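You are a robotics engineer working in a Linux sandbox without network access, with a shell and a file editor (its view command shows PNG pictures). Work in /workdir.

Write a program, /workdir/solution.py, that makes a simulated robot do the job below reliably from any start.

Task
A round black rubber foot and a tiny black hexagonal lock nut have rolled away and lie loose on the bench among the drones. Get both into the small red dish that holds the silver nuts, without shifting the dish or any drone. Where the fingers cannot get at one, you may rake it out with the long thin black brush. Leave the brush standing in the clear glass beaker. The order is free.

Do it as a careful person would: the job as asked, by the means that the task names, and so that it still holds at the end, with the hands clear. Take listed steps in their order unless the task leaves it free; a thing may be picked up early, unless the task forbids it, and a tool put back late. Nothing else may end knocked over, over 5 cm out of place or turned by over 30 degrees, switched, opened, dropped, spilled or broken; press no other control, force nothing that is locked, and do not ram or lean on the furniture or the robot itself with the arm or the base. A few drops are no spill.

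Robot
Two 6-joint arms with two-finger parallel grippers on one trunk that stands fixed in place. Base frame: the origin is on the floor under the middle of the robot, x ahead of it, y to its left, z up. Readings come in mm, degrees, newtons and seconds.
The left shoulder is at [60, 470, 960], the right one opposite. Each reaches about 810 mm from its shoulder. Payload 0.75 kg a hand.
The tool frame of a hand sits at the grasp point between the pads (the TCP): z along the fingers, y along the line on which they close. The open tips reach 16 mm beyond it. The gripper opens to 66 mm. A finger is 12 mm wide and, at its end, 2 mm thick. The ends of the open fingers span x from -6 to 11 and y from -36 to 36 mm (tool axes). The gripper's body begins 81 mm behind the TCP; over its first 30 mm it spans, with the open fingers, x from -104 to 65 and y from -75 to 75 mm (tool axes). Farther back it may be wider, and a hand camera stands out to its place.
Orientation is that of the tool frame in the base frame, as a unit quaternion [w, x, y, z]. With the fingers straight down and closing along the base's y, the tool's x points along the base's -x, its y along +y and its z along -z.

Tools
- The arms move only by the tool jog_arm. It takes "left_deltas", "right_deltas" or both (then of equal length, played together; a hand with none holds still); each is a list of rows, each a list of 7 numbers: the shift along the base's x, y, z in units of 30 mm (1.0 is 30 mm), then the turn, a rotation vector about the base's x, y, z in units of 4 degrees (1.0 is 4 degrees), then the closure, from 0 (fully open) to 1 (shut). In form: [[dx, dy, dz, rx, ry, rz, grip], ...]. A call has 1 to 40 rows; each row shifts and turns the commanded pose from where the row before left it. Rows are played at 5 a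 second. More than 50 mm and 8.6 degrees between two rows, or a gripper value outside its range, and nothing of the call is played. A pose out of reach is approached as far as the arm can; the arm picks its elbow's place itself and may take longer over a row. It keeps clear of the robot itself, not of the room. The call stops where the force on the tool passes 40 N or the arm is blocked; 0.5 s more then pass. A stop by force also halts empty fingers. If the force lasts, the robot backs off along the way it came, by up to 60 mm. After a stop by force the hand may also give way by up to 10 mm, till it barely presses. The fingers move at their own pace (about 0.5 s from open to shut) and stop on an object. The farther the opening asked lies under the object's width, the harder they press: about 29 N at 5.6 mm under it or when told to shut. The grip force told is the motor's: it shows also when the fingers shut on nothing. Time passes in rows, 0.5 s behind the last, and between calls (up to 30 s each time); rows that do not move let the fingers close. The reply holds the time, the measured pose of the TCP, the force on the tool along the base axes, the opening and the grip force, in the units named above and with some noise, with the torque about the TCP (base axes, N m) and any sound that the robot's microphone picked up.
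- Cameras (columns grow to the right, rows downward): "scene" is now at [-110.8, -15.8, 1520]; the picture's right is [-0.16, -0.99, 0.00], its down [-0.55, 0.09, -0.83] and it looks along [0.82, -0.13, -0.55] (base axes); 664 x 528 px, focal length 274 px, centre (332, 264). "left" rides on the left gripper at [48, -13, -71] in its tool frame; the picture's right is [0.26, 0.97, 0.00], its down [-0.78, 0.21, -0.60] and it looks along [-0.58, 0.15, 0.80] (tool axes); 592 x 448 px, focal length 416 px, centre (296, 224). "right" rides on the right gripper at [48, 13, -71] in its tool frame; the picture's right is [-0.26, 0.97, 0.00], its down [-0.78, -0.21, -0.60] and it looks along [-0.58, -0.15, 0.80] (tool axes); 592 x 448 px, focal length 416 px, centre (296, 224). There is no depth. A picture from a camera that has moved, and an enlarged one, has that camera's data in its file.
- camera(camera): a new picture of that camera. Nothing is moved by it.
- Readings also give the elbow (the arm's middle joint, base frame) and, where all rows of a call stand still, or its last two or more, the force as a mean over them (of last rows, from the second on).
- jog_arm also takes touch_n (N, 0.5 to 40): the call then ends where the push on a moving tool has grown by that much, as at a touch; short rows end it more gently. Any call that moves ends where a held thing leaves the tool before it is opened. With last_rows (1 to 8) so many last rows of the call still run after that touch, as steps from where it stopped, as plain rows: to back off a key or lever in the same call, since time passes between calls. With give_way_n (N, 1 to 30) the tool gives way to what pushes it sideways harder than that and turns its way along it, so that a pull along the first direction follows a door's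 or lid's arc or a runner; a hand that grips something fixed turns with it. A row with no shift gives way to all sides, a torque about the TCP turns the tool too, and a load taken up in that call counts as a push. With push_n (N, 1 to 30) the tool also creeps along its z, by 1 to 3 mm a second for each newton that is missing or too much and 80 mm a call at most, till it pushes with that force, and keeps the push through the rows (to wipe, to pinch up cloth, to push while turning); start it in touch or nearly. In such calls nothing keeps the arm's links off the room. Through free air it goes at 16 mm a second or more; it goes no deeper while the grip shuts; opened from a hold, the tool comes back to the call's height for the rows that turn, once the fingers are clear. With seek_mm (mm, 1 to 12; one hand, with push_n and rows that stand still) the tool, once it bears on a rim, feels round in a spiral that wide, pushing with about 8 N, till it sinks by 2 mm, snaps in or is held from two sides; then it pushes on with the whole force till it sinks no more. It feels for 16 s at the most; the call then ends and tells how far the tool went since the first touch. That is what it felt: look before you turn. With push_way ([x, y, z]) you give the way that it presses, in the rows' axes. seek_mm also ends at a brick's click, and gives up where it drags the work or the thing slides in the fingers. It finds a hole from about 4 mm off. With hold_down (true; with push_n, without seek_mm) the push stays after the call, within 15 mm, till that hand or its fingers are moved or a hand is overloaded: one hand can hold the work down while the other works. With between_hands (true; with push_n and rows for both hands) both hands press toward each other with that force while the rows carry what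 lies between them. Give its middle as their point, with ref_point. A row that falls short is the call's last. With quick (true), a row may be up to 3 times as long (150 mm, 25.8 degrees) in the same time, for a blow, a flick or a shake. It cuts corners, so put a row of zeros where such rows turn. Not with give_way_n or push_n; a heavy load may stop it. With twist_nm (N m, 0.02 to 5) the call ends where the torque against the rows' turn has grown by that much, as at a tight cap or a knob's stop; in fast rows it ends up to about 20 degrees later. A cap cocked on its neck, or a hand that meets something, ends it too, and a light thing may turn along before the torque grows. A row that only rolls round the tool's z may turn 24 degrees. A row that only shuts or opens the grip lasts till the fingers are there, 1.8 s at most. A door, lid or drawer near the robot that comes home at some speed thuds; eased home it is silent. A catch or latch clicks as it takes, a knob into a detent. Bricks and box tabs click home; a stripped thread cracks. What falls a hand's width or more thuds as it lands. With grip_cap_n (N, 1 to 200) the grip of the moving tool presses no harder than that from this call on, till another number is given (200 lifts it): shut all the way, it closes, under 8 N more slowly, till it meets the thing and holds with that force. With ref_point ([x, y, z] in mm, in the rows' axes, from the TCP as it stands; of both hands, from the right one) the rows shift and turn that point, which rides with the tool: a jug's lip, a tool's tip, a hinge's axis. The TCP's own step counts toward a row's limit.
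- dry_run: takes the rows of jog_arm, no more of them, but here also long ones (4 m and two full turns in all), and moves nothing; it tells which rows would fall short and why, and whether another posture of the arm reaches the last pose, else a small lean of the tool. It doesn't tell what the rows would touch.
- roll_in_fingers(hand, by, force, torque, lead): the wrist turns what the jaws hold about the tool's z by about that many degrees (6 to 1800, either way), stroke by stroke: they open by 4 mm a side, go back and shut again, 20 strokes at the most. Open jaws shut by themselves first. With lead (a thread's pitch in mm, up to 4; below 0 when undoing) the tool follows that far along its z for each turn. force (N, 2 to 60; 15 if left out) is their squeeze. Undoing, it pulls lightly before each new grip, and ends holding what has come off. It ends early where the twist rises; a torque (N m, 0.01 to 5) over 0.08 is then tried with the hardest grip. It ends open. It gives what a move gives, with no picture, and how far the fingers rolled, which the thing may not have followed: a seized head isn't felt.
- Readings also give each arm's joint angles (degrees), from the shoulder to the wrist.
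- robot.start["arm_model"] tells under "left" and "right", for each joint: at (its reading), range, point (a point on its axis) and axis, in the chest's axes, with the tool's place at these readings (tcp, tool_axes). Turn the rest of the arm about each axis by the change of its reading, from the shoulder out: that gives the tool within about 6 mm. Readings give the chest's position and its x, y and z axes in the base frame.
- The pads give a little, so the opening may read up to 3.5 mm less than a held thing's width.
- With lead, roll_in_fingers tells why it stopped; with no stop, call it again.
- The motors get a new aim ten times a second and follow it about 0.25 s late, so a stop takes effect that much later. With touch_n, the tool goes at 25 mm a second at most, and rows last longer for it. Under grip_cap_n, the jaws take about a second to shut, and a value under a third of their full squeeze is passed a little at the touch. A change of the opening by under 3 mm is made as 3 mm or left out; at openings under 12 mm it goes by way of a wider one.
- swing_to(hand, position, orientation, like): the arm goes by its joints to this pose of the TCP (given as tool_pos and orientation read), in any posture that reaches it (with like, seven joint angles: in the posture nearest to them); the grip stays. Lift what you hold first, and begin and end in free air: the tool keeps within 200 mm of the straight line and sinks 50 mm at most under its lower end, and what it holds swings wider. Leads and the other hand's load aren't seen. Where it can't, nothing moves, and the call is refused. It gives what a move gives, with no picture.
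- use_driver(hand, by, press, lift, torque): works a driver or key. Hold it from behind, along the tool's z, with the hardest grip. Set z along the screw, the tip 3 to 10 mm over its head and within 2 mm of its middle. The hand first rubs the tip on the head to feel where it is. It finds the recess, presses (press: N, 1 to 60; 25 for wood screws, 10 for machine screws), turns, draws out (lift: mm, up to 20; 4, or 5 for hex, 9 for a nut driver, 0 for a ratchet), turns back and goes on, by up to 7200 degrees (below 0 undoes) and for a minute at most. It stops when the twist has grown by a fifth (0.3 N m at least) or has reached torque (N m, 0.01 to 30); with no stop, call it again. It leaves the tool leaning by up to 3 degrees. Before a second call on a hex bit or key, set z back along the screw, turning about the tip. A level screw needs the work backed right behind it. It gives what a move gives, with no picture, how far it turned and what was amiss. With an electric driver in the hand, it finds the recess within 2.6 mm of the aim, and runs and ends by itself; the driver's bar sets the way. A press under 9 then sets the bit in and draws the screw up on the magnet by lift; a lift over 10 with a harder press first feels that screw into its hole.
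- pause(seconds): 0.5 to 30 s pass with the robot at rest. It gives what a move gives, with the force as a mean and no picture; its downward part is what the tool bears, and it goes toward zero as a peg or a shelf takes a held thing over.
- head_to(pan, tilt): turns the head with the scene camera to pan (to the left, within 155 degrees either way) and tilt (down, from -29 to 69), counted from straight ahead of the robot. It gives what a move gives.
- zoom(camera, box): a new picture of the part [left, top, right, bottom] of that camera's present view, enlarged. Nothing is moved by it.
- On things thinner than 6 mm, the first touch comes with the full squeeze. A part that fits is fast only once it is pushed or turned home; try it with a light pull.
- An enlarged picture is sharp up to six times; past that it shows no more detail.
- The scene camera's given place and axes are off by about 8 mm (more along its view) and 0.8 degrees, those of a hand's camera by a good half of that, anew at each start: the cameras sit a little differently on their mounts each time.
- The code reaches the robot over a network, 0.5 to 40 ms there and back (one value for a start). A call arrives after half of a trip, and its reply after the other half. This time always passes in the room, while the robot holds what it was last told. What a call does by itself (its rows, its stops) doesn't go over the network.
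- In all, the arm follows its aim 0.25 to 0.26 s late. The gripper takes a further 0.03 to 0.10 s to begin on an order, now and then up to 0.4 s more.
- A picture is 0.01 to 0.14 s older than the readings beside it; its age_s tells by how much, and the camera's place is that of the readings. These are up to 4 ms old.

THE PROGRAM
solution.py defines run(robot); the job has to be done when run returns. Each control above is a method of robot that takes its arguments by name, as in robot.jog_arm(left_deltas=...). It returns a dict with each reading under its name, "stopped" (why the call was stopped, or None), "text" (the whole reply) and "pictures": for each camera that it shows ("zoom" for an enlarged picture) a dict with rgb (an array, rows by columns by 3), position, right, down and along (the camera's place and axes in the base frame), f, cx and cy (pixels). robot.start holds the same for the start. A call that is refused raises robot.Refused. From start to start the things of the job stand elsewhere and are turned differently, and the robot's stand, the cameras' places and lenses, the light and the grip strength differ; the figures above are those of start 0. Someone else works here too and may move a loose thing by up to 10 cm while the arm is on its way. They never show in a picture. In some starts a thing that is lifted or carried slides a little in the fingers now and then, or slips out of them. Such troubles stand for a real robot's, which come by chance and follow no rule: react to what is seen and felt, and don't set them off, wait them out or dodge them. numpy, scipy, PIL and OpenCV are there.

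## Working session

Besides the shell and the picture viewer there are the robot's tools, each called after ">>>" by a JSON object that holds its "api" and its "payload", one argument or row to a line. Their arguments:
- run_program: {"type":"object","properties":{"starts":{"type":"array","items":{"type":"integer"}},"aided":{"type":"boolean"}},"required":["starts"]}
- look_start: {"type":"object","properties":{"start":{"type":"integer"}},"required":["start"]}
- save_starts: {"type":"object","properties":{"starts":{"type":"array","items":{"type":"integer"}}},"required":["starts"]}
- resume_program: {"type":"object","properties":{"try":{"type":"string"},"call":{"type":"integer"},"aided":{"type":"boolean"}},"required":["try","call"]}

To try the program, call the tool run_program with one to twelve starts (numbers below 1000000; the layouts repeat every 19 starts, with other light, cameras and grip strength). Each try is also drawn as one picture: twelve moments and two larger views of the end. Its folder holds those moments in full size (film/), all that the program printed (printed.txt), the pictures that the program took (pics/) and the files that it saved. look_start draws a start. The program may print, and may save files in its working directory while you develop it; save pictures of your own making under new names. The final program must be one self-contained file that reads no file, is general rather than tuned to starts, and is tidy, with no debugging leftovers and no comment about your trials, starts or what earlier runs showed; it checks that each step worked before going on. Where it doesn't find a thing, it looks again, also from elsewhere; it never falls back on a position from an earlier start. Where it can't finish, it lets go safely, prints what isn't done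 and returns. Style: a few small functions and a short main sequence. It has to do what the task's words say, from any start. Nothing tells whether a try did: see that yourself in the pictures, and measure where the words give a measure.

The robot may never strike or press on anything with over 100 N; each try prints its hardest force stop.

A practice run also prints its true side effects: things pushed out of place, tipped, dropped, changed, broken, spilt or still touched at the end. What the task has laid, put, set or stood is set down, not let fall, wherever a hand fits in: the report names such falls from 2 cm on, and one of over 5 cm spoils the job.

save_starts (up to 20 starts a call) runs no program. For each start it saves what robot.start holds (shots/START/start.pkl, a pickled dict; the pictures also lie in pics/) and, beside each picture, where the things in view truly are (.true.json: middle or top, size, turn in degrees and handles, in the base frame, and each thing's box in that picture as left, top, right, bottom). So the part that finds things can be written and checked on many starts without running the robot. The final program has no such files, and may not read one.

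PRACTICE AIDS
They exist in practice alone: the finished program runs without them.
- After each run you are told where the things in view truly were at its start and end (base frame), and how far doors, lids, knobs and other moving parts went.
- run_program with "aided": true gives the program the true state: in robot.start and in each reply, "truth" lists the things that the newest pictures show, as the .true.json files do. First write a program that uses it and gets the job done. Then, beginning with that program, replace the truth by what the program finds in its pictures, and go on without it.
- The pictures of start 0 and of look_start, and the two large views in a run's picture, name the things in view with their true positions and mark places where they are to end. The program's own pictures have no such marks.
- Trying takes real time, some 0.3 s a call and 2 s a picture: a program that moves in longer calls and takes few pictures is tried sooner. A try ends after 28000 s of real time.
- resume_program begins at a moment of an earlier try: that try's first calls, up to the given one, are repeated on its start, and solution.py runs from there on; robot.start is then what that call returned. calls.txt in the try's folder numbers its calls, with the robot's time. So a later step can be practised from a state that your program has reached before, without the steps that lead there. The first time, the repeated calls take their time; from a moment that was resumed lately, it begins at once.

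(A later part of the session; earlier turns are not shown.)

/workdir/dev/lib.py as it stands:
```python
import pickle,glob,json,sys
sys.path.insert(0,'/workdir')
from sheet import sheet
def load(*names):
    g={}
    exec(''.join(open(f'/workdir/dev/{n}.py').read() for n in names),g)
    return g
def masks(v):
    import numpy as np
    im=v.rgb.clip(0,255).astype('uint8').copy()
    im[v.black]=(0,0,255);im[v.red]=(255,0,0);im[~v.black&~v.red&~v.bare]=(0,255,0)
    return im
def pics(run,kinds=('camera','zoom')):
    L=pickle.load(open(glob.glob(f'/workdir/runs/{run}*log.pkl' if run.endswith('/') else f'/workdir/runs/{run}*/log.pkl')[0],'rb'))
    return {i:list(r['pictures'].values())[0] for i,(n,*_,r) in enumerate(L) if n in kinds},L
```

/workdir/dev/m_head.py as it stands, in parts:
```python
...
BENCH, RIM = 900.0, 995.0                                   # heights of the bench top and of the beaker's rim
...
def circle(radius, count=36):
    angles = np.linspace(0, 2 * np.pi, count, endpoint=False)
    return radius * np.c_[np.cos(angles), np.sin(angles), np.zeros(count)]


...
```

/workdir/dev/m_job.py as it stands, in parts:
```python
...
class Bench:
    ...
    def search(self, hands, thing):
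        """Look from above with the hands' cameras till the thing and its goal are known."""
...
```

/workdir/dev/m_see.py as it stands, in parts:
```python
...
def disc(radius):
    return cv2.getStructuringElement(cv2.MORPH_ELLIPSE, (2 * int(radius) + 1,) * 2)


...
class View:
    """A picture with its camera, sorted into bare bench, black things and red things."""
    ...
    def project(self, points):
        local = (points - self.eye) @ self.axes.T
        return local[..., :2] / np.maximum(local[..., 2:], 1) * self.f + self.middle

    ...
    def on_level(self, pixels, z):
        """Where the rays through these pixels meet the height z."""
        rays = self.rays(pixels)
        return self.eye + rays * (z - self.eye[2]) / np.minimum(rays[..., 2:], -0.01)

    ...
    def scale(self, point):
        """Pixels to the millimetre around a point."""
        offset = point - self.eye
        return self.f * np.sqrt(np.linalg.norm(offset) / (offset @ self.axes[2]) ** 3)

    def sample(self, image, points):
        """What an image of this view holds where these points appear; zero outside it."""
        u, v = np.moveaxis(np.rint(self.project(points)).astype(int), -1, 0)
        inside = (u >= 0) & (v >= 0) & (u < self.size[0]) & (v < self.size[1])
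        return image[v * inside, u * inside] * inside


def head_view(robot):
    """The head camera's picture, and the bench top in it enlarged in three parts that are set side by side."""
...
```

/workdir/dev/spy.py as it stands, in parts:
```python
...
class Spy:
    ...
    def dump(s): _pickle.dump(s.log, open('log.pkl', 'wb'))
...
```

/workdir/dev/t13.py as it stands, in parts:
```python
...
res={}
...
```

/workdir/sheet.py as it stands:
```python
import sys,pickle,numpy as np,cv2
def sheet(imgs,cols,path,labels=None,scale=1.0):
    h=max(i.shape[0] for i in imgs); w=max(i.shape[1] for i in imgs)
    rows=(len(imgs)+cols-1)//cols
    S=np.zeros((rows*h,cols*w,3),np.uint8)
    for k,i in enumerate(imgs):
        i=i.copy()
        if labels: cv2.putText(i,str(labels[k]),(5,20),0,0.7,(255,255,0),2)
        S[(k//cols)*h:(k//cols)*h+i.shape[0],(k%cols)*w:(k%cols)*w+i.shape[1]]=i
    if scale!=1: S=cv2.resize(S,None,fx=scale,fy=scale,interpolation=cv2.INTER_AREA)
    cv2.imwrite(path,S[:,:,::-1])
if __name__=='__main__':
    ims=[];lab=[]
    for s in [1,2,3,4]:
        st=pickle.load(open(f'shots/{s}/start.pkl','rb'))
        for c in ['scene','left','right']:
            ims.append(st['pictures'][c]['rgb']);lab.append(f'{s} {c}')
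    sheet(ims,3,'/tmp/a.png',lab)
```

View /workdir/runs/024_start27/film.png

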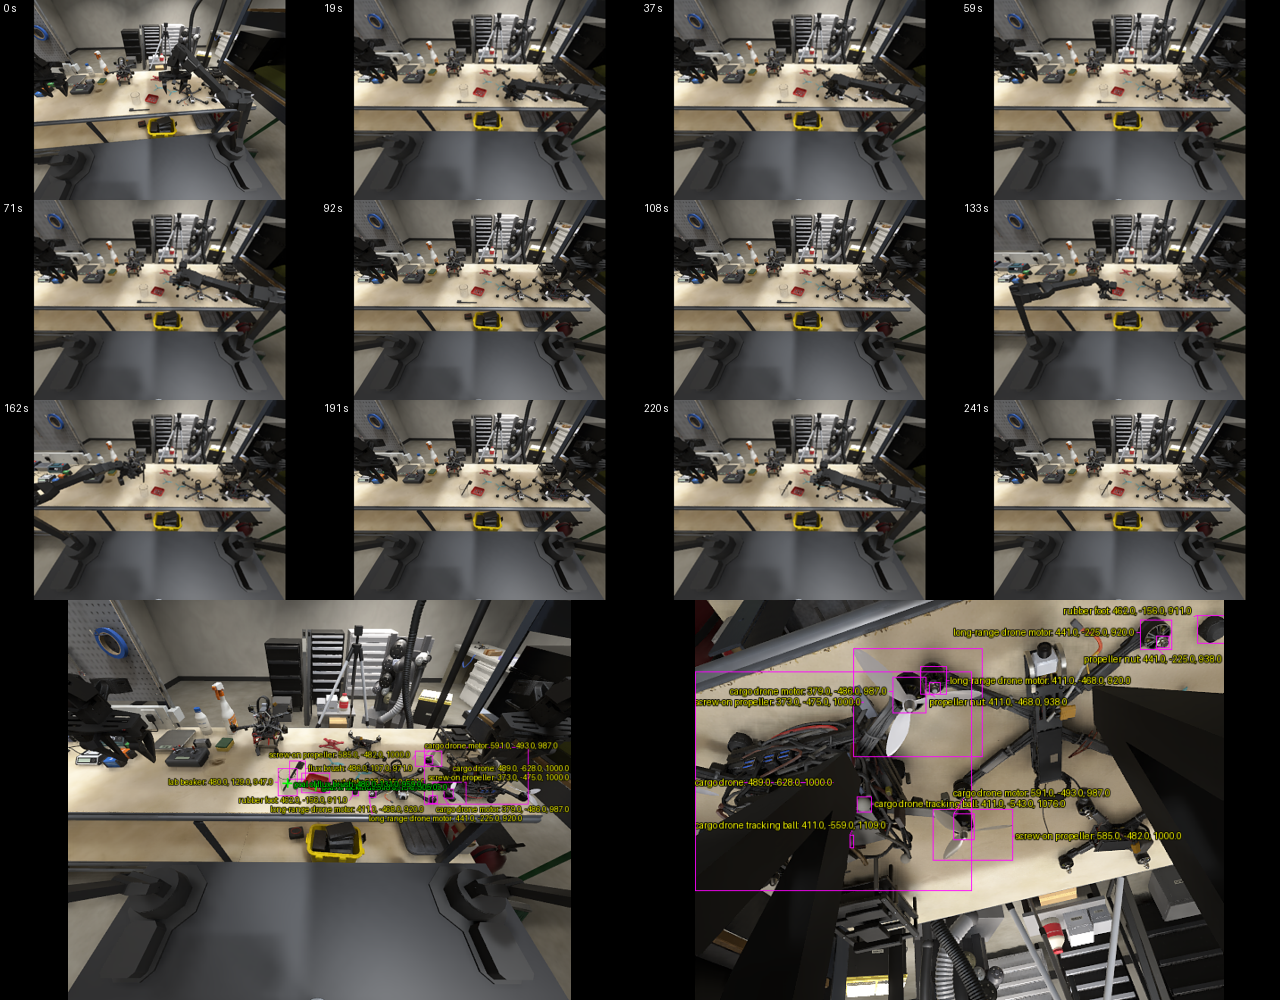

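```bash
cd /workdir; sed -n 1,32p runs/024_start27/dev.txt | cut -c1-230; cat dev/show.py; python dev/show.py 024_start27/ r 13 15 33 36 53 55 92 94
```

```text
[10 7] contents s(21,-13) s(-22,15) s(-28,-18) s(1,16) s(-1,-20) s(24,13)
[10 7] bench scene beaker [499. 134. 995.] dish (([522.2,  -1.5]), 299) sights [[[422.0, -263.0]], [[478.0, -157.0]], [[406.0, 155.0]]] placed ['s']
[10 7] plan lock nut 21.2 right tilt 25 swing -70 elbow 104
[13 14] mount [ 48.1   9.5 -73.3]
[13 14] locate lock nut [6.9 3.5 0. ] ('true', [410.0, -263.0, 904.0], 0, ([19.1,  3.2, -4. ]))
[13 14] track [0. 0. 0.] 84
[15 17] mount [ 48.5   9.5 -73.1]
[15 17] track [-11.   0.   0.] 91
[22 25] touch 904.6 [2.0, 5.2, 11.2] 
[23 25] mount [ 48.5   9.5 -73.1]
[23 25] track [-4.   1.5  0. ] 76
[28 31] mount [ 48.5   9.5 -73.1]
[28 31] track [1.  0.5 0. ] 82
[28 31] centred 904.6 [0.5 1.  0.4]
[31 37] lifted lock nut 8.8 base [ 3.7  0.  17.5] shift [-10.1   9.2   4.6]
[31 37] spot [12.  2.  0.] -4.3 right tilt 40 swing 10 elbow 65
[33 42] dish [-11.   -7.4  -4.8] twist [-3.1 -2.8  3.4] seen 174 ('true', [506.0, -3.0, 911.0], 0, ([ -4.9,   3.3, -11.2]))
[35 43] dish [-1.   2.5 -1.9] twist [-2.7 -3.9  4.5] seen 162 ('true', [506.0, -3.0, 911.0], 0, ([ -5.6,   6.7, -12. ]))
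[40 49] letting go lock nut 8.6 ('err', ([-2.8, -5.7]), 'z', 902.0, 'tilt', 18, 'dish', [518.0, 15.0])
[42 52] left lock nut ('err', ([-4.1, -5.2]), 'z', 902.0, 'tilt', 0, 'dish', [518.0, 15.0])
[50 59] contents l(-8,7) s(-1,-20) s(-28,-19) s(22,-13) s(-24,15) s(1,16) s(24,13)
[50 59] bench scene beaker [499. 134. 995.] dish (([534.9,  16.8]), 295) sights [[], [[478.0, -157.0]], [[407.0, 155.0]]] placed ['l', 's']
[50 59] plan rubber foot 16.5 right tilt 40 swing -40 elbow 97
[53 65] mount [ 48.5   9.5 -73.1]
[53 65] locate rubber foot [17.7 20.6  0. ] ('true', [462.0, -156.0, 911.0], 0, ([ 34. ,  19.6, -11. ]))
[53 65] track [0. 0. 0.] 85
[55 69] mount [ 48.5   9.5 -73.1]
Trouble: the rubber foot is no longer before the fingers
[63 76] contents l(-9,8) s(-24,16) s(-1,-19) s(-28,-19) s(21,-13) s(1,16) s(24,13)
[63 76] bench scene beaker [499. 134. 995.] dish (([534.9,  16.7]), 298) sights [[], [[478.0, -157.0]], [[407.0, 155.0]]] placed ['l', 's']
[63 76] plan rubber foot 16.5 right tilt 40 swing -40 elbow 97
[66 81] mount [ 48.1   9.5 -73.3]
import sys;sys.path.insert(0,'/workdir/dev')
from lib import *
globals().update(load('m_head','m_see'))
P,L=pics(sys.argv[1]);ks=[int(k) for k in sys.argv[3:]];mode=sys.argv[2]
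ims=[P[k]['rgb'] for k in ks] if 'r' in mode else []
if 'm' in mode: ims+=[masks(View(P[k])) for k in ks]
sheet(ims,min(len(ks),4 if len(ks)!=6 else 3),'/tmp/a.png',ks*2,0.8)Traceback (most recent call last):
  File "/workdir/dev/show.py", line 5, in <module>
    ims=[P[k]['rgb'] for k in ks] if 'r' in mode else []
         ~^^^
KeyError: 36
```

View /tmp/a.png

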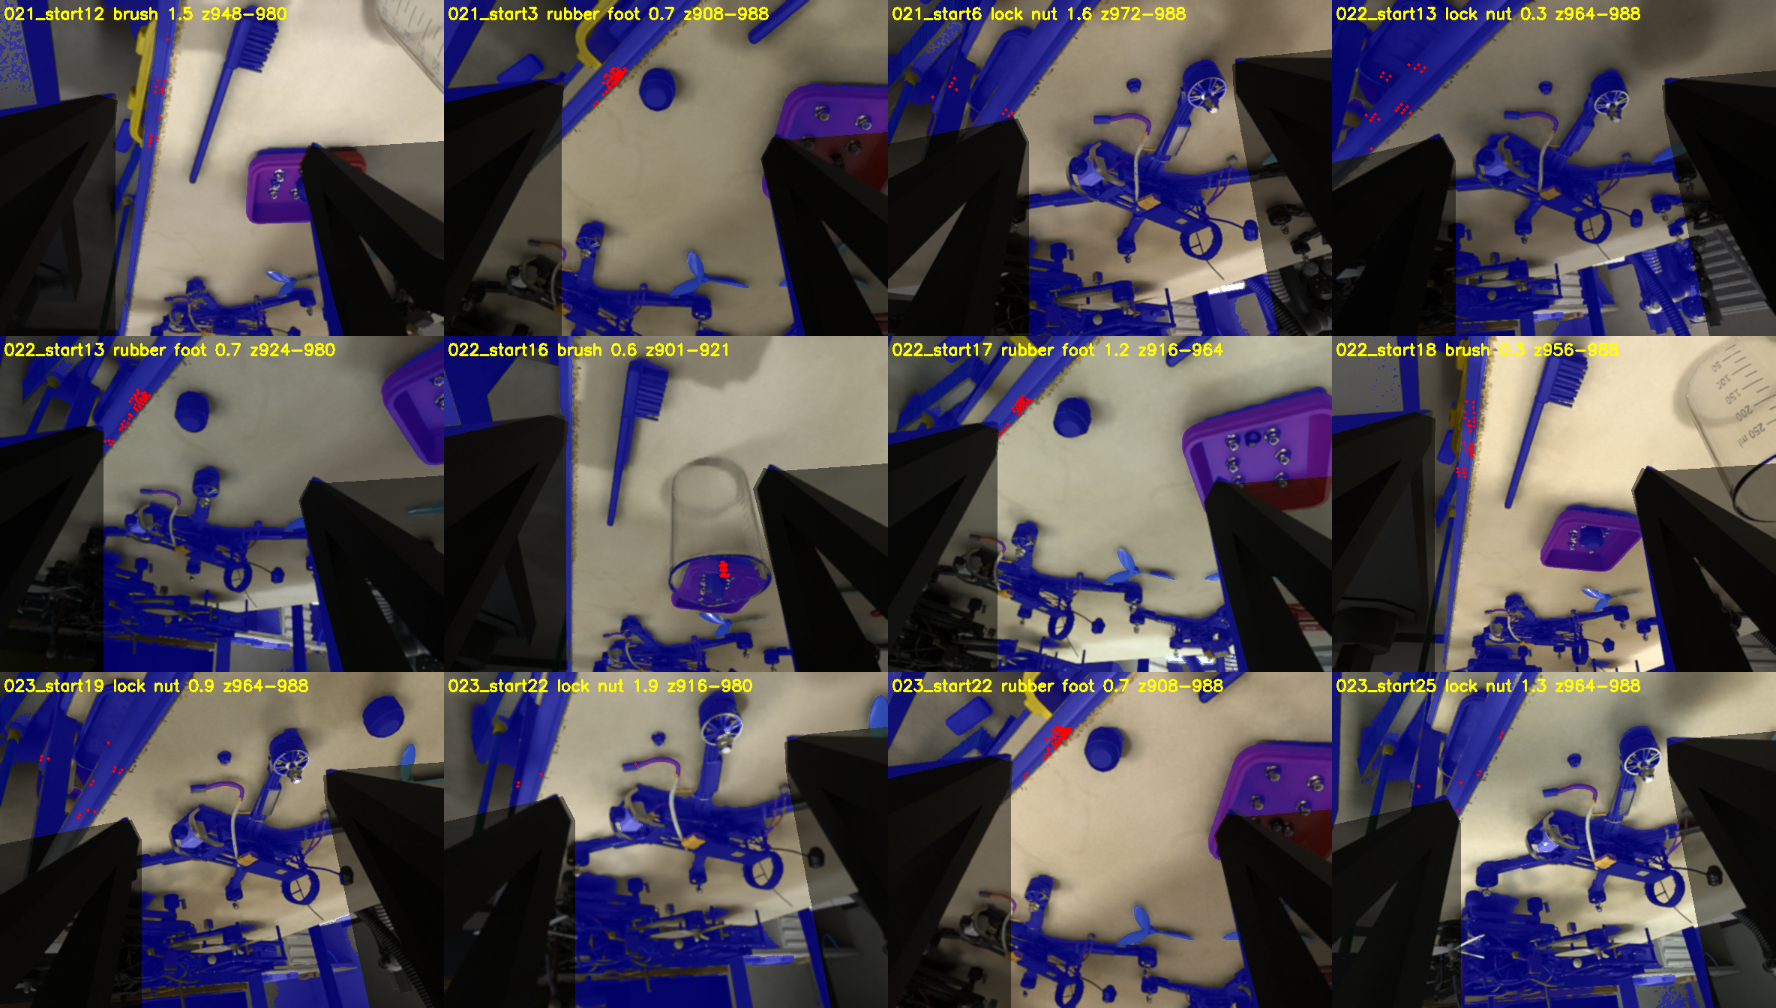

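```bash
cd /workdir; python dev/show.py 024_start27/ r 13 15 33 35 53 55 92 94; cat dev/calls.py; python dev/calls.py 024_start27/ right 31 43
python - <<'E'
import sys;sys.path.insert(0,'/workdir/dev')
from lib import *
P,L=pics('024_start27/')
for i,(n,k,r) in enumerate(L[:52]):
    for t in r.get('truth') or []:
        if t['name']=='nut dish': print(i,n,t['centre'],t['yaw'],end='; ')
E
```

```text
import sys;sys.path.insert(0,'/workdir/dev')
from lib import *
import numpy as np
np.set_printoptions(suppress=True,precision=1,linewidth=200)
P,L=pics(sys.argv[1]);side=sys.argv[2]
for i in range(int(sys.argv[3]),int(sys.argv[4])+1):
    n,kw,r=L[i]
    if r and 'clock' in r:
        d=np.array(kw.get(side+'_deltas',[[0]*7]))
        T={t['name']:(t['centre'],t['tilt']) for t in r.get('truth') or [] if t['name'] in sys.argv[5:]}
        print(i,n,len(d),d[:,:3].sum(0)*30,round(r['clock'],1),r[side+'_tool_pos'],'F',r[side+'_wrist_force'],'o',r[side+'_opening'],r[side+'_finger_force'],T,(r['stopped'] or '')[:90])
31 jog_arm 6 [ 0.7  1.  79.7] 36.8 [409.0, -250.6, 983.4] F [0.2, -0.8, -9.8] o 8.8 31.1 {} 
32 jog_arm 21 [ 57.6 196.5 -21.9] 42.0 [463.5, -56.0, 969.8] F [-14.6, -12.7, -2.9] o 8.8 31.1 {} 
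34 jog_arm 3 [  3.9  18.4 -31.3] 43.2 [468.8, -39.7, 939.5] F [-12.6, -12.9, 1.7] o 8.8 31.0 {} 
36 jog_arm 6 [29.6 45.7  5.8] 45.1 [498.7, 6.4, 944.0] F [-17.8, -18.2, -2.8] o 8.8 31.3 {} 
37 jog_arm 3 [ -0.9  -0.6 -19. ] 46.2 [500.0, 7.8, 931.9] F [3.4, 3.8, 6.2] o 8.8 31.0 {} 
38 jog_arm 4 [-0.1 -0.1 -7.1] 47.5 [500.4, 8.5, 925.6] F [4.0, 3.6, 6.1] o 8.8 31.1 {} 
39 jog_arm 2 [ 0.  0. -6.] 48.4 [500.6, 8.2, 920.4] F [4.8, 4.1, 8.3] o 8.8 30.8 {} 
40 jog_arm 2 [ 0.   0.  -0.8] 49.3 [500.6, 8.3, 920.2] F [4.3, 3.6, 8.0] o 8.6 31.3 {} 
41 jog_arm 2 [0. 0. 0.] 50.5 [499.5, 10.4, 920.5] F [-3.7, -4.1, 3.8] o 14.7 0.1 {} 
42 jog_arm 7 [ 0.2  3.1 70.5] 52.4 [499.2, 10.3, 953.7] F [-1.8, -3.1, -9.7] o 14.7 0.0 {} 
43 jog_arm 6 [-13.3 -22.3 106.3] 54.1 [489.0, -5.1, 1063.9] F [-3.9, -3.5, -10.0] o 14.7 0.1 {} 
0 start [506.0, -3.0, 911.0] 67.0; 1 jog_arm [506.0, -3.0, 911.0] 67.0; 2 swing_to [506.0, -3.0, 911.0] 67.0; 3 jog_arm [506.0, -3.0, 911.0] 67.0; 4 swing_to [506.0, -3.0, 911.0] 67.0; 5 head_to [506.0, -3.0, 911.0] 67.0; 6 camera [506.0, -3.0, 911.0] 67.0; 7 zoom [506.0, -3.0, 911.0] 67.0; 8 zoom [506.0, -3.0, 911.0] 67.0; 9 zoom [506.0, -3.0, 911.0] 67.0; 10 zoom [506.0, -3.0, 911.0] 67.0; 11 jog_arm [506.0, -3.0, 911.0] 67.0; 12 jog_arm [506.0, -3.0, 911.0] 67.0; 13 camera [506.0, -3.0, 911.0] 67.0; 14 jog_arm [506.0, -3.0, 911.0] 67.0; 15 camera [506.0, -3.0, 911.0] 67.0; 16 jog_arm [506.0, -3.0, 911.0] 67.0; 17 jog_arm [506.0, -3.0, 911.0] 67.0; 18 jog_arm [506.0, -3.0, 911.0] 67.0; 19 jog_arm [506.0, -3.0, 911.0] 67.0; 20 jog_arm [506.0, -3.0, 911.0] 67.0; 21 jog_arm [506.0, -3.0, 911.0] 67.0; 22 jog_arm [506.0, -3.0, 911.0] 67.0; 23 camera [506.0, -3.0, 911.0] 67.0; 24 jog_arm [506.0, -3.0, 911.0] 67.0; 25 jog_arm [506.0, -3.0, 911.0] 67.0; 26 jog_arm [506.0, -3.0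, 911.0] 67.0; 27 jog_arm [506.0, -3.0, 911.0] 67.0; 28 camera [506.0, -3.0, 911.0] 67.0; 29 jog_arm [506.0, -3.0, 911.0] 67.0; 30 jog_arm [506.0, -3.0, 911.0] 67.0; 31 jog_arm [506.0, -3.0, 911.0] 67.0; 32 jog_arm [506.0, -3.0, 911.0] 67.0; 33 camera [506.0, -3.0, 911.0] 67.0; 34 jog_arm [506.0, -3.0, 911.0] 67.0; 35 camera [506.0, -3.0, 911.0] 67.0; 36 jog_arm [518.0, 15.0, 911.0] 67.0; 37 jog_arm [518.0, 15.0, 911.0] 67.0; 38 jog_arm [518.0, 15.0, 911.0] 67.0; 39 jog_arm [518.0, 15.0, 911.0] 67.0; 40 jog_arm [518.0, 15.0, 911.0] 67.0; 41 jog_arm [518.0, 15.0, 911.0] 67.0; 42 jog_arm [518.0, 15.0, 911.0] 67.0; 43 jog_arm [518.0, 15.0, 911.0] 67.0; 44 jog_arm [518.0, 15.0, 911.0] 67.0; 45 swing_to [518.0, 15.0, 911.0] 67.0; 46 camera [518.0, 15.0, 911.0] 67.0; 47 zoom [518.0, 15.0, 911.0] 67.0; 48 zoom [518.0, 15.0, 911.0] 67.0; 49 zoom [518.0, 15.0, 911.0] 67.0; 50 zoom [518.0, 15.0, 911.0] 67.0; 51 jog_arm [518.0, 15.0, 911.0] 67.0; 
```

View /tmp/a.png

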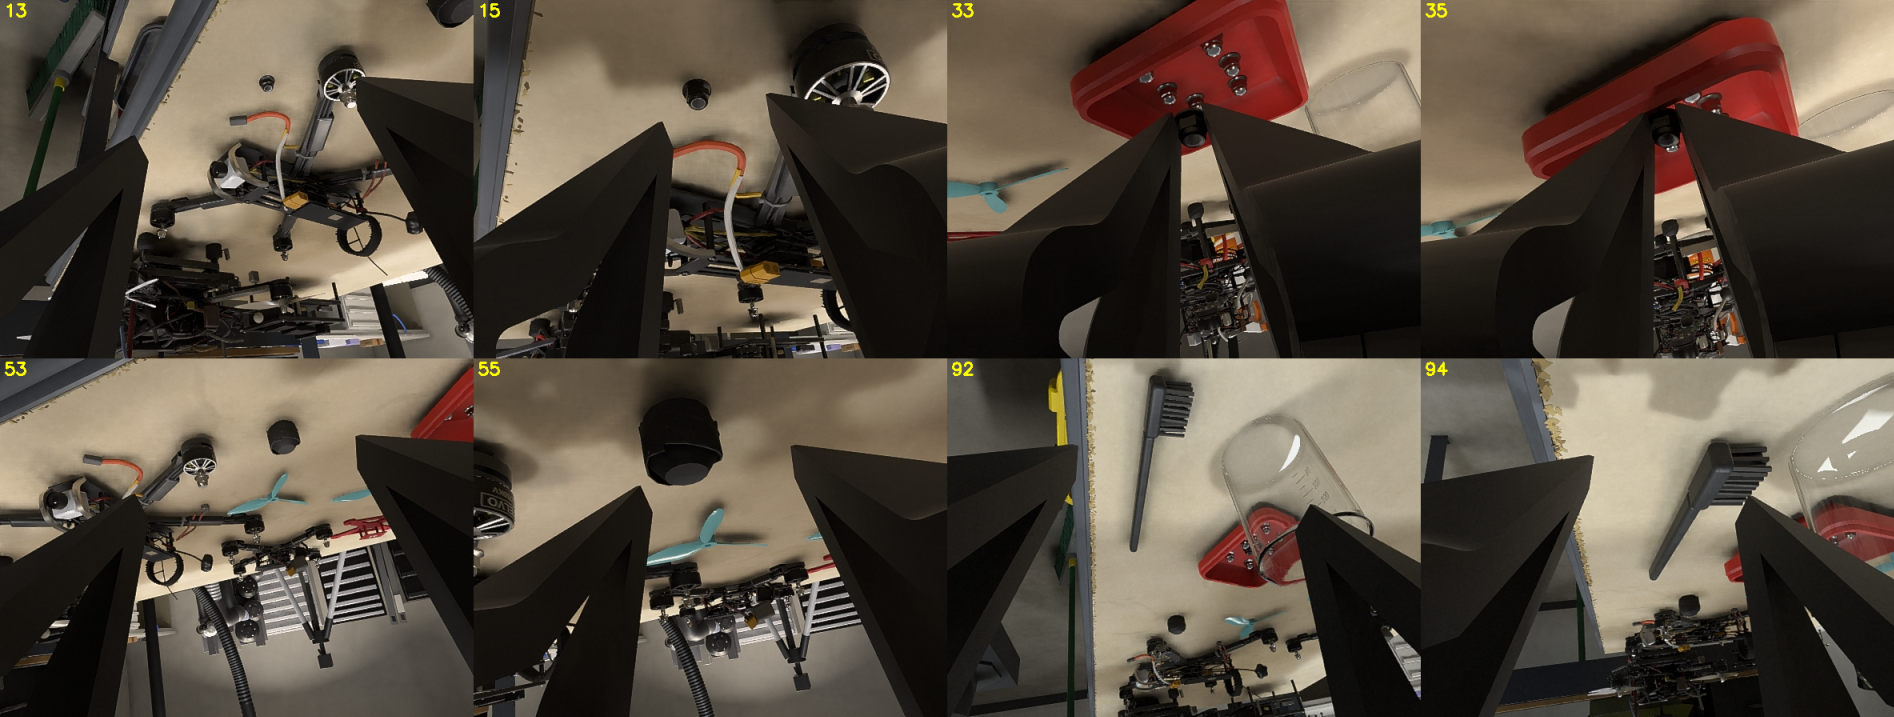

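```bash
cd /workdir; sed -n 1,32p runs/024_start22/dev.txt | cut -c1-200; python dev/calls.py 024_start22/ right 15 40 'lock nut'; python - <<'E'
import sys;sys.path.insert(0,'/workdir/dev')
from lib import *
P,L=pics('024_start22/');print(list(P)[:30])
Q,_=pics('024_start24/');print([k for k in Q if 98<k<140])
ks=[k for k in P if 12<k<36]
sheet([P[k]['rgb'] for k in ks]+[Q[k]['rgb'] for k in (104,129,133)],4,'/tmp/a.png',ks+[104,129,133],0.8)
E
```

```text
[10 7] contents s(22,-16) s(-21,11) s(-1,-18) s(-24,-15) s(28,16) s(2,18)
[10 7] bench scene beaker [448. 393. 995.] dish (([459.5,  70.8]), 277) sights [[[370.0, -205.0]], [[333.0, 6.0]], [[352.0, 200.0]]] placed ['s']
[10 7] plan lock nut 24.8 right tilt 30 swing -70 elbow 107
[13 13] mount [ 42.7   9.7 -65.9]
[13 13] locate lock nut [-24.3  -0.6   0. ] ('true', [360.0, -213.0, 904.0], 0, ([-14.3,   7.6,  -4. ]))
[13 13] track [0. 0. 0.] 80
[15 17] mount [ 42.7   9.7 -65.9]
[15 17] track [ 4.5 -2.5  0. ] 82
[24 27] touch 900.9 [-3.5, -1.7, 8.9] 
[25 27] mount [ 42.7   9.2 -65.9]
[25 27] track [ 1.5 -1.   0. ] 81
[30 32] mount [ 42.7   9.2 -65.9]
[30 32] track [0. 0. 0.] 81
[30 32] centred 900.9 [-0.5  0.  -0.1]
Trouble: the fingers missed the lock nut
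[41 44] contents s(22,-16) s(-21,11) s(28,16) s(1,18) s(-1,-18) s(-24,-14)
[41 44] bench scene beaker [448. 393. 995.] dish (([459.7,  70.8]), 275) sights [[], [[333.0, 6.0]], [[352.0, 200.0]]] placed ['s']
[43 48] mount [ 42.7   9.2 -65.9]
[44 48] contents s(2,18) s(22,-16) s(-21,12) s(-24,-15) s(28,16) s(0,-18)
[44 48] bench right beaker [448. 393. 995.] dish (([459.7,  70.8]), 275) sights [[], [[333.0, 6.0], [324.0, 16.0]], [[352.0, 200.0]]] placed ['s']
[46 51] mount [ 42.7   9.2 -65.9]
[47 51] contents s(0,-18) s(-20,12) s(29,16) s(-23,-15) s(23,-17) s(2,18)
[47 51] bench right beaker [448. 393. 995.] dish (([459.7,  70.8]), 275) sights [[], [[333.0, 6.0], [324.0, 16.0]], [[352.0, 200.0]]] placed ['s']
[49 54] mount [ 42.7   9.2 -65.9]
[49 54] bench right beaker [448. 393. 995.] dish (([459.7,  70.8]), 275) sights [[], [[333.0, 6.0], [324.0, 16.0]], [[352.0, 200.0]]] placed ['s']
[51 57] mount [ 42.7   9.2 -65.9]
[51 57] bench right beaker [448. 393. 995.] dish (([459.7,  70.8]), 275) sights [[], [[333.0, 6.0], [324.0, 16.0]], [[352.0, 200.0]]] placed ['s']
[53 60] mount [ 42.7   9.2 -65.9]
[53 60] bench right beaker [448. 393. 995.] dish (([459.7,  70.8]), 275) sights [[], [[333.0, 6.0], [324.0, 16.0]], [[352.0, 200.0]]] placed ['s']
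[57 67] mount [ 46.7 -14.8 -65.1]
[58 67] contents s(21,-16) s(28,16) s(-25,-15) s(1,18) s(-2,-17) s(-22,11)
[58 67] bench left beaker [448. 393. 995.] dish (([459.7,  70.8]), 275) sights [[], [[333.0, 6.0], [324.0, 16.0], [333.0, 24.0]], [[352.0, 200.0]]] placed ['s']
16 jog_arm 6 [ 34.5 -19.7 -13.4] 19.3 [346.1, -205.8, 937.0] F [-0.2, 3.0, 5.8] o 31.0 0.0 {'lock nut': ([360.0, -213.0, 904.0], 0)} 
17 jog_arm 4 [-0.   0.1 -6.9] 20.6 [345.8, -206.4, 930.3] F [1.5, 3.0, 6.5] o 31.0 0.0 {'lock nut': ([360.0, -213.0, 904.0], 0)} 
18 jog_arm 2 [ 0.   0.  -4.9] 21.5 [345.8, -206.4, 925.4] F [0.8, 2.4, 5.4] o 31.0 0.1 {'lock nut': ([360.0, -213.0, 904.0], 0)} 
19 jog_arm 2 [ 0.  0. -2.] 22.5 [345.9, -207.1, 923.3] F [1.6, 2.2, 5.4] o 31.0 0.0 {'lock nut': ([360.0, -213.0, 904.0], 0)} 
20 jog_arm 2 [ 0.  0. -2.] 23.4 [346.0, -207.1, 921.2] F [1.0, 2.2, 5.4] o 31.0 0.0 {'lock nut': ([360.0, -213.0, 904.0], 0)} 
21 jog_arm 2 [ 0.  0. -2.] 24.3 [346.0, -207.0, 919.7] F [0.7, 1.8, 5.3] o 31.0 0.0 {'lock nut': ([360.0, -213.0, 904.0], 0)} 
22 jog_arm 2 [ 0.  0. -2.] 25.2 [346.2, -207.1, 918.4] F [0.7, 3.8, 9.3] o 30.7 0.0 {'lock nut': ([360.0, -213.0, 904.0], 0)} 
23 jog_arm 2 [ 0.  0. -2.] 26.1 [346.3, -206.9, 918.3] F [-1.6, 2.7, 12.9] o 30.5 0.0 {'lock nut': ([360.0, -213.0, 904.0], 0)} 
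24 jog_arm 2 [0.  0.  2.9] 27.1 [346.3, -207.0, 918.3] F [-3.5, -1.7, 8.9] o 30.5 0.0 {'lock nut': ([360.0, -213.0, 904.0], 0)} 
26 jog_arm 4 [ 2.2  1.6 25.1] 29.2 [346.2, -207.5, 928.5] F [-0.3, -0.4, -9.4] o 31.0 0.1 {'lock nut': ([360.0, -213.0, 904.0], 0)} 
27 jog_arm 2 [-0.3  0.4 -8. ] 30.1 [346.1, -206.6, 931.5] F [-6.6, -9.2, -2.1] o 31.0 0.1 {'lock nut': ([360.0, -213.0, 904.0], 0)} 
28 jog_arm 4 [ -1.2  -2.  -10.9] 31.4 [347.0, -206.1, 924.7] F [1.1, 2.7, 6.1] o 31.0 0.2 {'lock nut': ([360.0, -213.0, 904.0], 0)} 
29 jog_arm 2 [ 0.   0.  -5.2] 32.4 [346.9, -206.1, 919.6] F [0.1, 1.3, 5.8] o 31.0 0.0 {'lock nut': ([360.0, -213.0, 904.0], 0)} 
31 jog_arm 2 [0. 0. 0.] 35.6 [346.9, -207.1, 917.9] F [1.5, 4.1, 5.5] o 0.2 0.6 {'lock nut': ([384.0, -226.0, 904.0], 98)} 
32 jog_arm 2 [0. 0. 0.] 36.6 [346.9, -207.1, 917.8] F [1.4, 5.2, 4.7] o 0.2 0.6 {'lock nut': ([384.0, -226.0, 904.0], 98)} 
33 jog_arm 2 [0. 0. 0.] 37.7 [346.1, -209.0, 917.9] F [-4.2, -3.9, 7.5] o 11.0 0.1 {'lock nut': ([384.0, -226.0, 904.0], 98)} 
34 jog_arm 7 [-16.6   3.1 162.8] 39.6 [332.1, -202.9, 1067.5] F [1.3, -0.4, -8.0] o 12.2 0.0 {'lock nut': ([384.0, -226.0, 904.0], 98)} 
35 jog_arm 16 [ -81.3 -232.1  157.8] 43.3 [253.6, -434.5, 1235.6] F [1.9, 3.3, -2.8] o 66.0 0.0 {'lock nut': ([384.0, -226.0, 904.0], 98)} 
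36 swing_to 1 [0 0 0] 44.1 [258.4, -432.2, 1231.0] F [-0.6, 3.1, 7.3] o 66.0 0.1 {'lock nut': ([384.0, -226.0, 904.0], 98)} 
[6, 7, 8, 9, 10, 13, 15, 25, 30, 37, 38, 39, 40, 41, 43, 44, 46, 47, 49, 51, 53, 57, 58, 60, 61, 63, 65, 67, 70, 71]
[102, 103, 104, 105, 106, 109, 111, 129, 131, 133, 135, 137]
```

View /tmp/a.png

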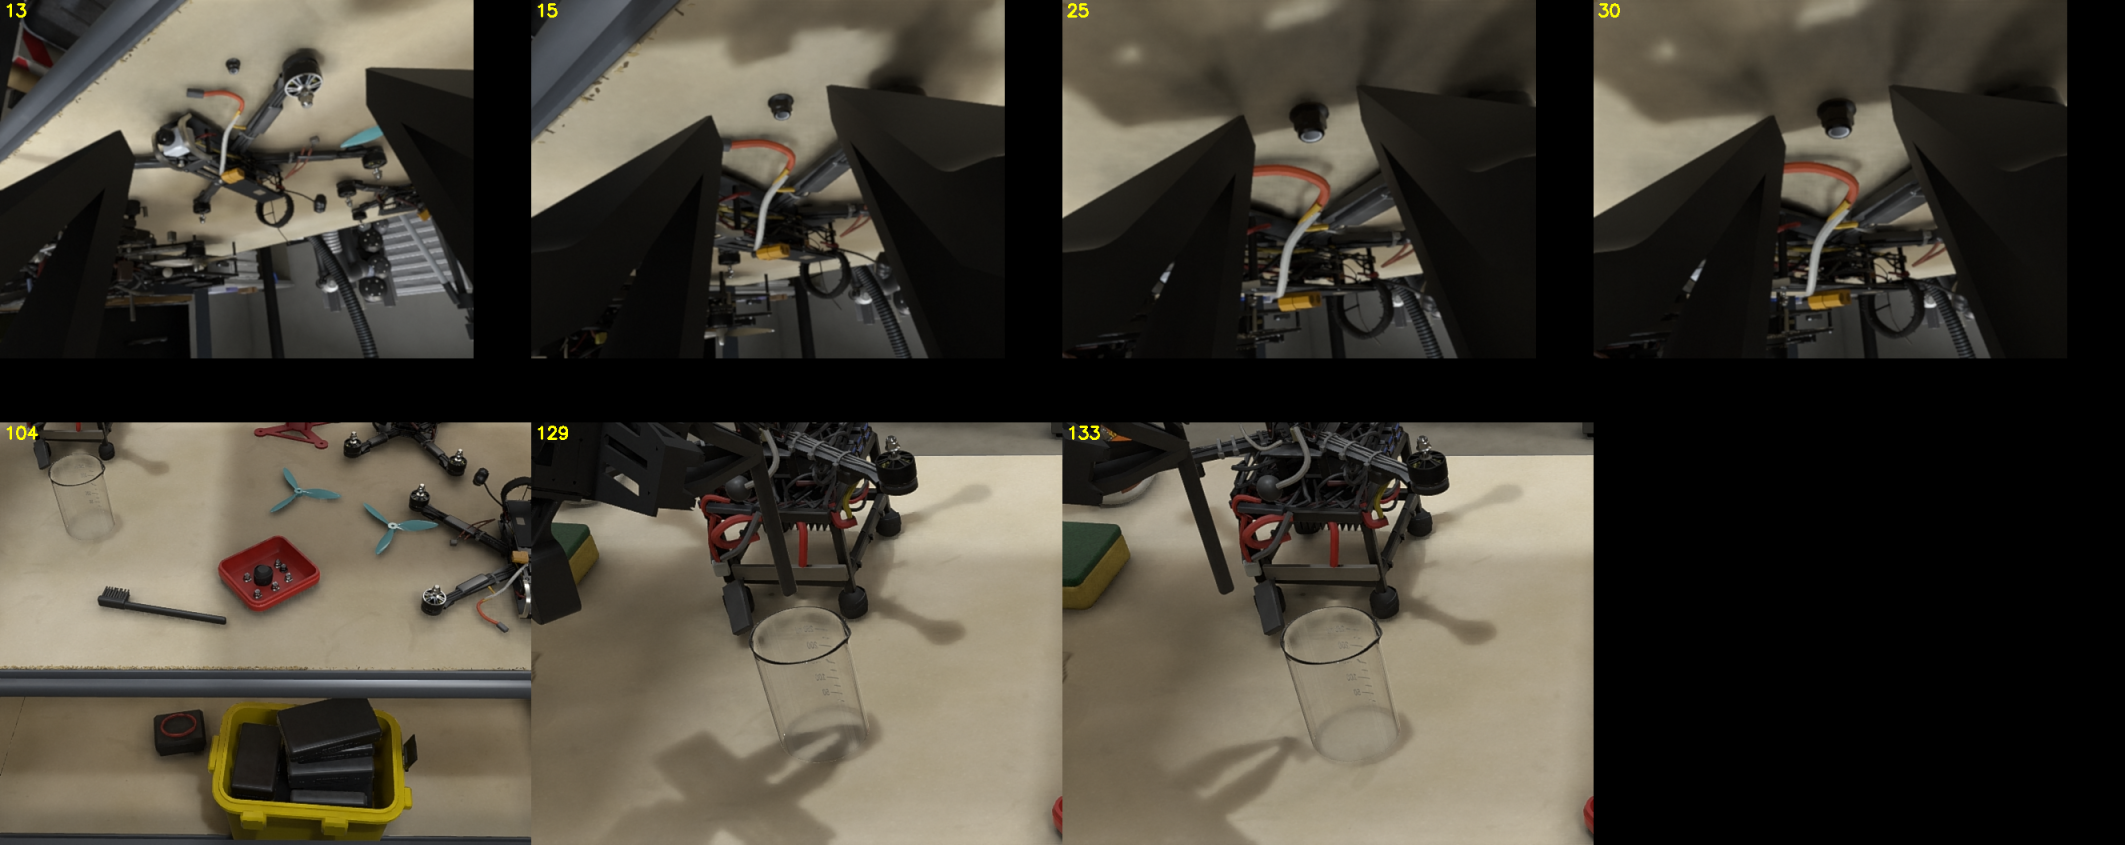

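```bash
cd /workdir; cat dev/t13.py; cat > dev/t17.py <<'E'
# brush_end variants on all logs
from lib import *
G=load('m_head','m_see');globals().update(G)
import re
np.set_printoptions(suppress=True,precision=0,linewidth=200)
cases=[]
for f in sorted(glob.glob('/workdir/runs/02[1-9]*/dev.txt')):
    run=f.split('/')[3];P,L=pics(run+'/')
    for l in open(f):
        if m:=re.search(r'\[(\d+) \d+\] bench scene',l): kb=int(m[1])
        if m:=re.search(r'\[(\d+) \d+\] end (None|\[.*?\]) expected \[(.*?)\].*?beaker., \(\[(.*?)\]',l):
            k=int(m[1]);kc=max(i for i in range(kb+1) if L[i][0]=='camera' and L[i][1]['camera']=='scene')
            class R:
                it=iter([L[kc+i][2] for i in (1,2,3)])
                def camera(**k): return L[kc][2]
                def zoom(**k): return next(R.it)
            w,b=head_view(R);v=View(P[k]);v.eye=w.eye
            cases.append((run,k,v,b,np.array(m[3].split(),float),np.array(m[4].split(','),float)))
pickle.dump([(r,k,v.__dict__,b.__dict__,e,t) for r,k,v,b,e,t in cases if not (r.startswith('024_start24') and k>200)],open('/tmp/ends.pkl','wb'));print(len(cases))
E
python dev/t17.py; cat > dev/t18.py <<'E'
from lib import *
G=load('m_head','m_see');globals().update(G)
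np.set_printoptions(suppress=True,precision=0,linewidth=200)
def mk(d): v=View.__new__(View);v.__dict__=d;return v
def new_mask(view,before,ratio):
    pixels = np.dstack(np.meshgrid(*map(np.arange, view.size)))
    if ratio is None: return pixels,view.black & ~before.sample(before.black, view.on_level(pixels, RIM))
    return pixels,view.black & (view.rgb[...,1]<ratio*before.sample(before.rgb[...,1], view.on_level(pixels, RIM)))
def end(view,before,expected,ratio):
    pixels,new=new_mask(view,before,ratio)
    new=cv2.morphologyEx(np.uint8(new), cv2.MORPH_OPEN, disc(2 * view.scale(expected))) > 0
    rays = view.rays(pixels[new])
    points = view.eye + rays * (rays @ (expected - view.eye))[:, None]
    points = points[np.linalg.norm(points - expected, axis=1) < 50]
    return (points[np.argsort(points[:, 2])[:40]].mean(axis=0)-expected).round(),len(points) if len(points) else 0,new
ims=[];lab=[]
import warnings;warnings.simplefilter('ignore')
for r,k,v,b,e,t in pickle.load(open('/tmp/ends.pkl','rb')):
    v,b=mk(v),mk(b);res=[end(v,b,e,x) for x in (None,0.6,0.5,0.4)]
    d=max(np.linalg.norm(x[0]-res[0][0]) for x in res)
    if not d<2.5:
        print(r,k,*[f'{x[0]}{x[1]}' for x in res])
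        if len(ims)<8 and k not in (131,135,137,187,189,191,193,195):
            for x in res[0],res[2]:
                im=v.rgb.clip(0,255).astype('uint8');im[x[2]]=(255,0,0);cv2.circle(im,tuple(int(u) for u in v.project(e)),5,(0,255,0),-1);ims.append(im);lab.append(f'{r} {k}')
sheet(ims,4,'/tmp/a.png',lab,0.7)
E
python dev/t18.py
```

```text
# tracker scores with the thing painted out
from lib import *
G=load('m_head','m_see','m_arm','m_job');globals().update(G)
import re
res={}
for f in sorted(glob.glob('/workdir/runs/02[123]*/dev.txt')):
    run=f.split('/')[3];P,L=pics(run+'/');t=None
    for l in open(f):
        if m:=re.search(r'plan (lock|rubber|brush)',l): t={'lock':NUT,'rubber':FOOT}.get(m[1]);n=0;side=re.search('left|right',l)[0];place=None
        if m:=re.search(r'mount \[(.*)\]',l): mt=np.array(m[1].split(),float)
        if t and (m:=re.search(r'\[(\d+) \d+\] track \[(.*)\] (\d+)',l)):
            k=int(m[1]);n+=1
            if n==1 or int(m[3])<45: continue
            r=[e[2] for e in L[:k] if 'clock' in e[2]][-1];R=Rotation.from_quat(r[side+'_orientation'],scalar_first=True).as_matrix();pos=np.array(r[side+'_tool_pos'])
            v=View(P[k]);v.eye=pos+R@mt
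            g=pos+R@[2.5,0,14]-(45*R@BACK if n==2 else 0);g[2]=901
            b,s=match_lump(v,t,g,16)
            hole=distance_to(v.filled(v.hull(np.vstack([circle(rr)+b+z*UP for rr,z in t.rings]))))<2*v.scale(b)
            im=P[k]['rgb'].copy();ring=(distance_to(hole)<6)&~hole;im[hole]=np.percentile(im[ring],60,axis=0)
            w=View(dict(P[k],rgb=im));w.eye=v.eye
            res.setdefault((t.name,min(n,3)),[]).append((round(100*s),round(100*match_lump(w,t,g,13)[1])))
for k,v in res.items(): print(k,'true',sorted(a for a,b in v)[:5],'false',sorted(b for a,b in v)[-10:])
64
023_start20 117 [-1. -2. -2.]1199 [-1. -1. -2.]773 [-0.  0. -0.]529 [12.  1. 20.]305
023_start24 143 [  5. -29.  -5.]1700 [ 6. -3.  8.]845 [13. -3. 20.]548 [17. -1. 27.]325
023_start24 145 [  5. -29.  -5.]354 [ 2. 24. 18.]287 [10. 27. 32.]152 [10. 27. 33.]108
023_start24 195 [ 8. -4. 10.]1581 [ 8. -3. 11.]726 [13. -3. 19.]558 [16. -1. 26.]327
024_start24 129 [ 11. -28.   4.]1628 [11.  1. 19.]642 [12.  1. 20.]528 [15.  3. 27.]323
024_start24 187 [ 10. -29.   2.]1745 [ 8. -2. 11.]669 [11. -0. 18.]525 [14.  1. 25.]319
024_start29 173 [ 3. -6.  2.]314 [ 3. -6.  2.]1088 [ 4. -7.  2.]449 [23. 10. 43.]19
024_start30 124 [ 13. -20.  12.]1208 [21. -0. 34.]126 [21. -1. 35.]109 [21. -1. 35.]80
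```

View /tmp/a.png

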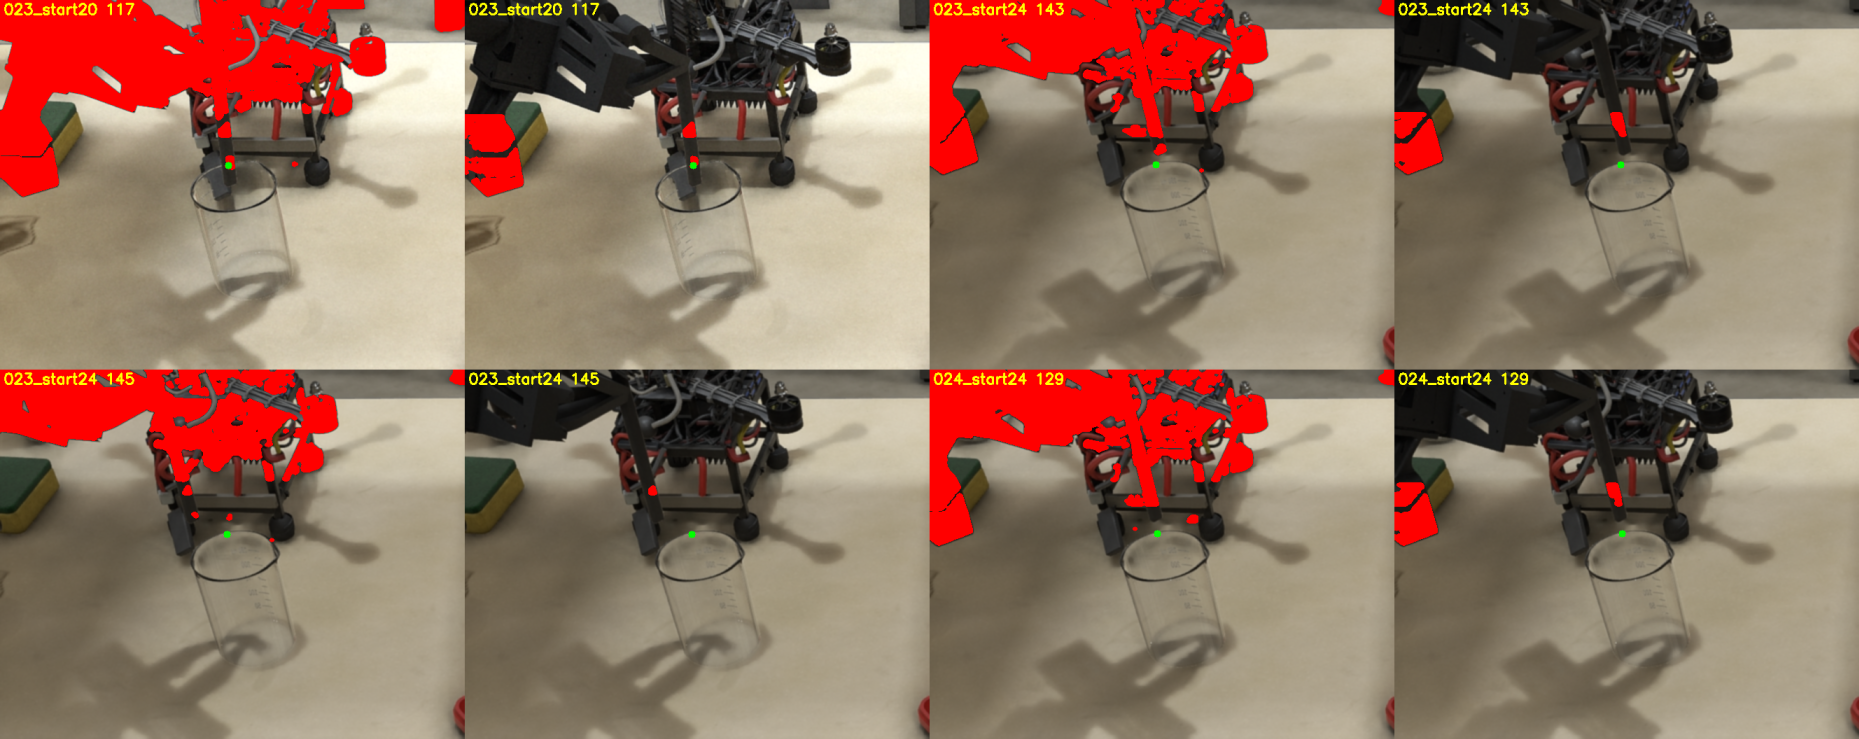

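```bash
cd /workdir; sed -e "s#02\[123\]#02[1-9]#" -e "s#res.setdefault((t.name,min(n,3)),\[\]).append((round(100\*s),round(100\*match_lump(w,t,g,13)\[1\])))#res.setdefault((t.name,min(n,3)),[]).append([round(100*s)]+[round(100*match_lump(w,t,g,x)[1]) for x in (13,20,28)]+[int(bool(sight_near(v,t,b,8))),int(bool(sight_near(w,t,b,35)))])#" -e '$d' dev/t13.py | sed "s/if n==1 or int/if n!=2 or int/" > dev/t19.py; cat >> dev/t19.py <<'E'
for k,v in res.items():
    v=np.array(v);print(k,len(v),'true',np.sort(v[:,0])[:5],'false',*[np.sort(v[:,i])[-6:] for i in (1,2,3)],'patch found',v[:,4].sum(),'false patch',v[:,5].sum())
E
time python dev/t19.py
```

```text
('lock nut', 2) 30 true [60 64 71 72 72] false [11 12 14 16 16 17] [44 45 45 46 46 46] [46 46 46 46 46 48] patch found 30 false patch 0
('rubber foot', 2) 28 true [81 83 88 89 89] false [19 19 20 20 24 25] [19 19 20 20 24 25] [24 25 26 33 34 38] patch found 27 false patch 0
real	0m37.215s
user	0m35.559s
sys	0m1.795s
```

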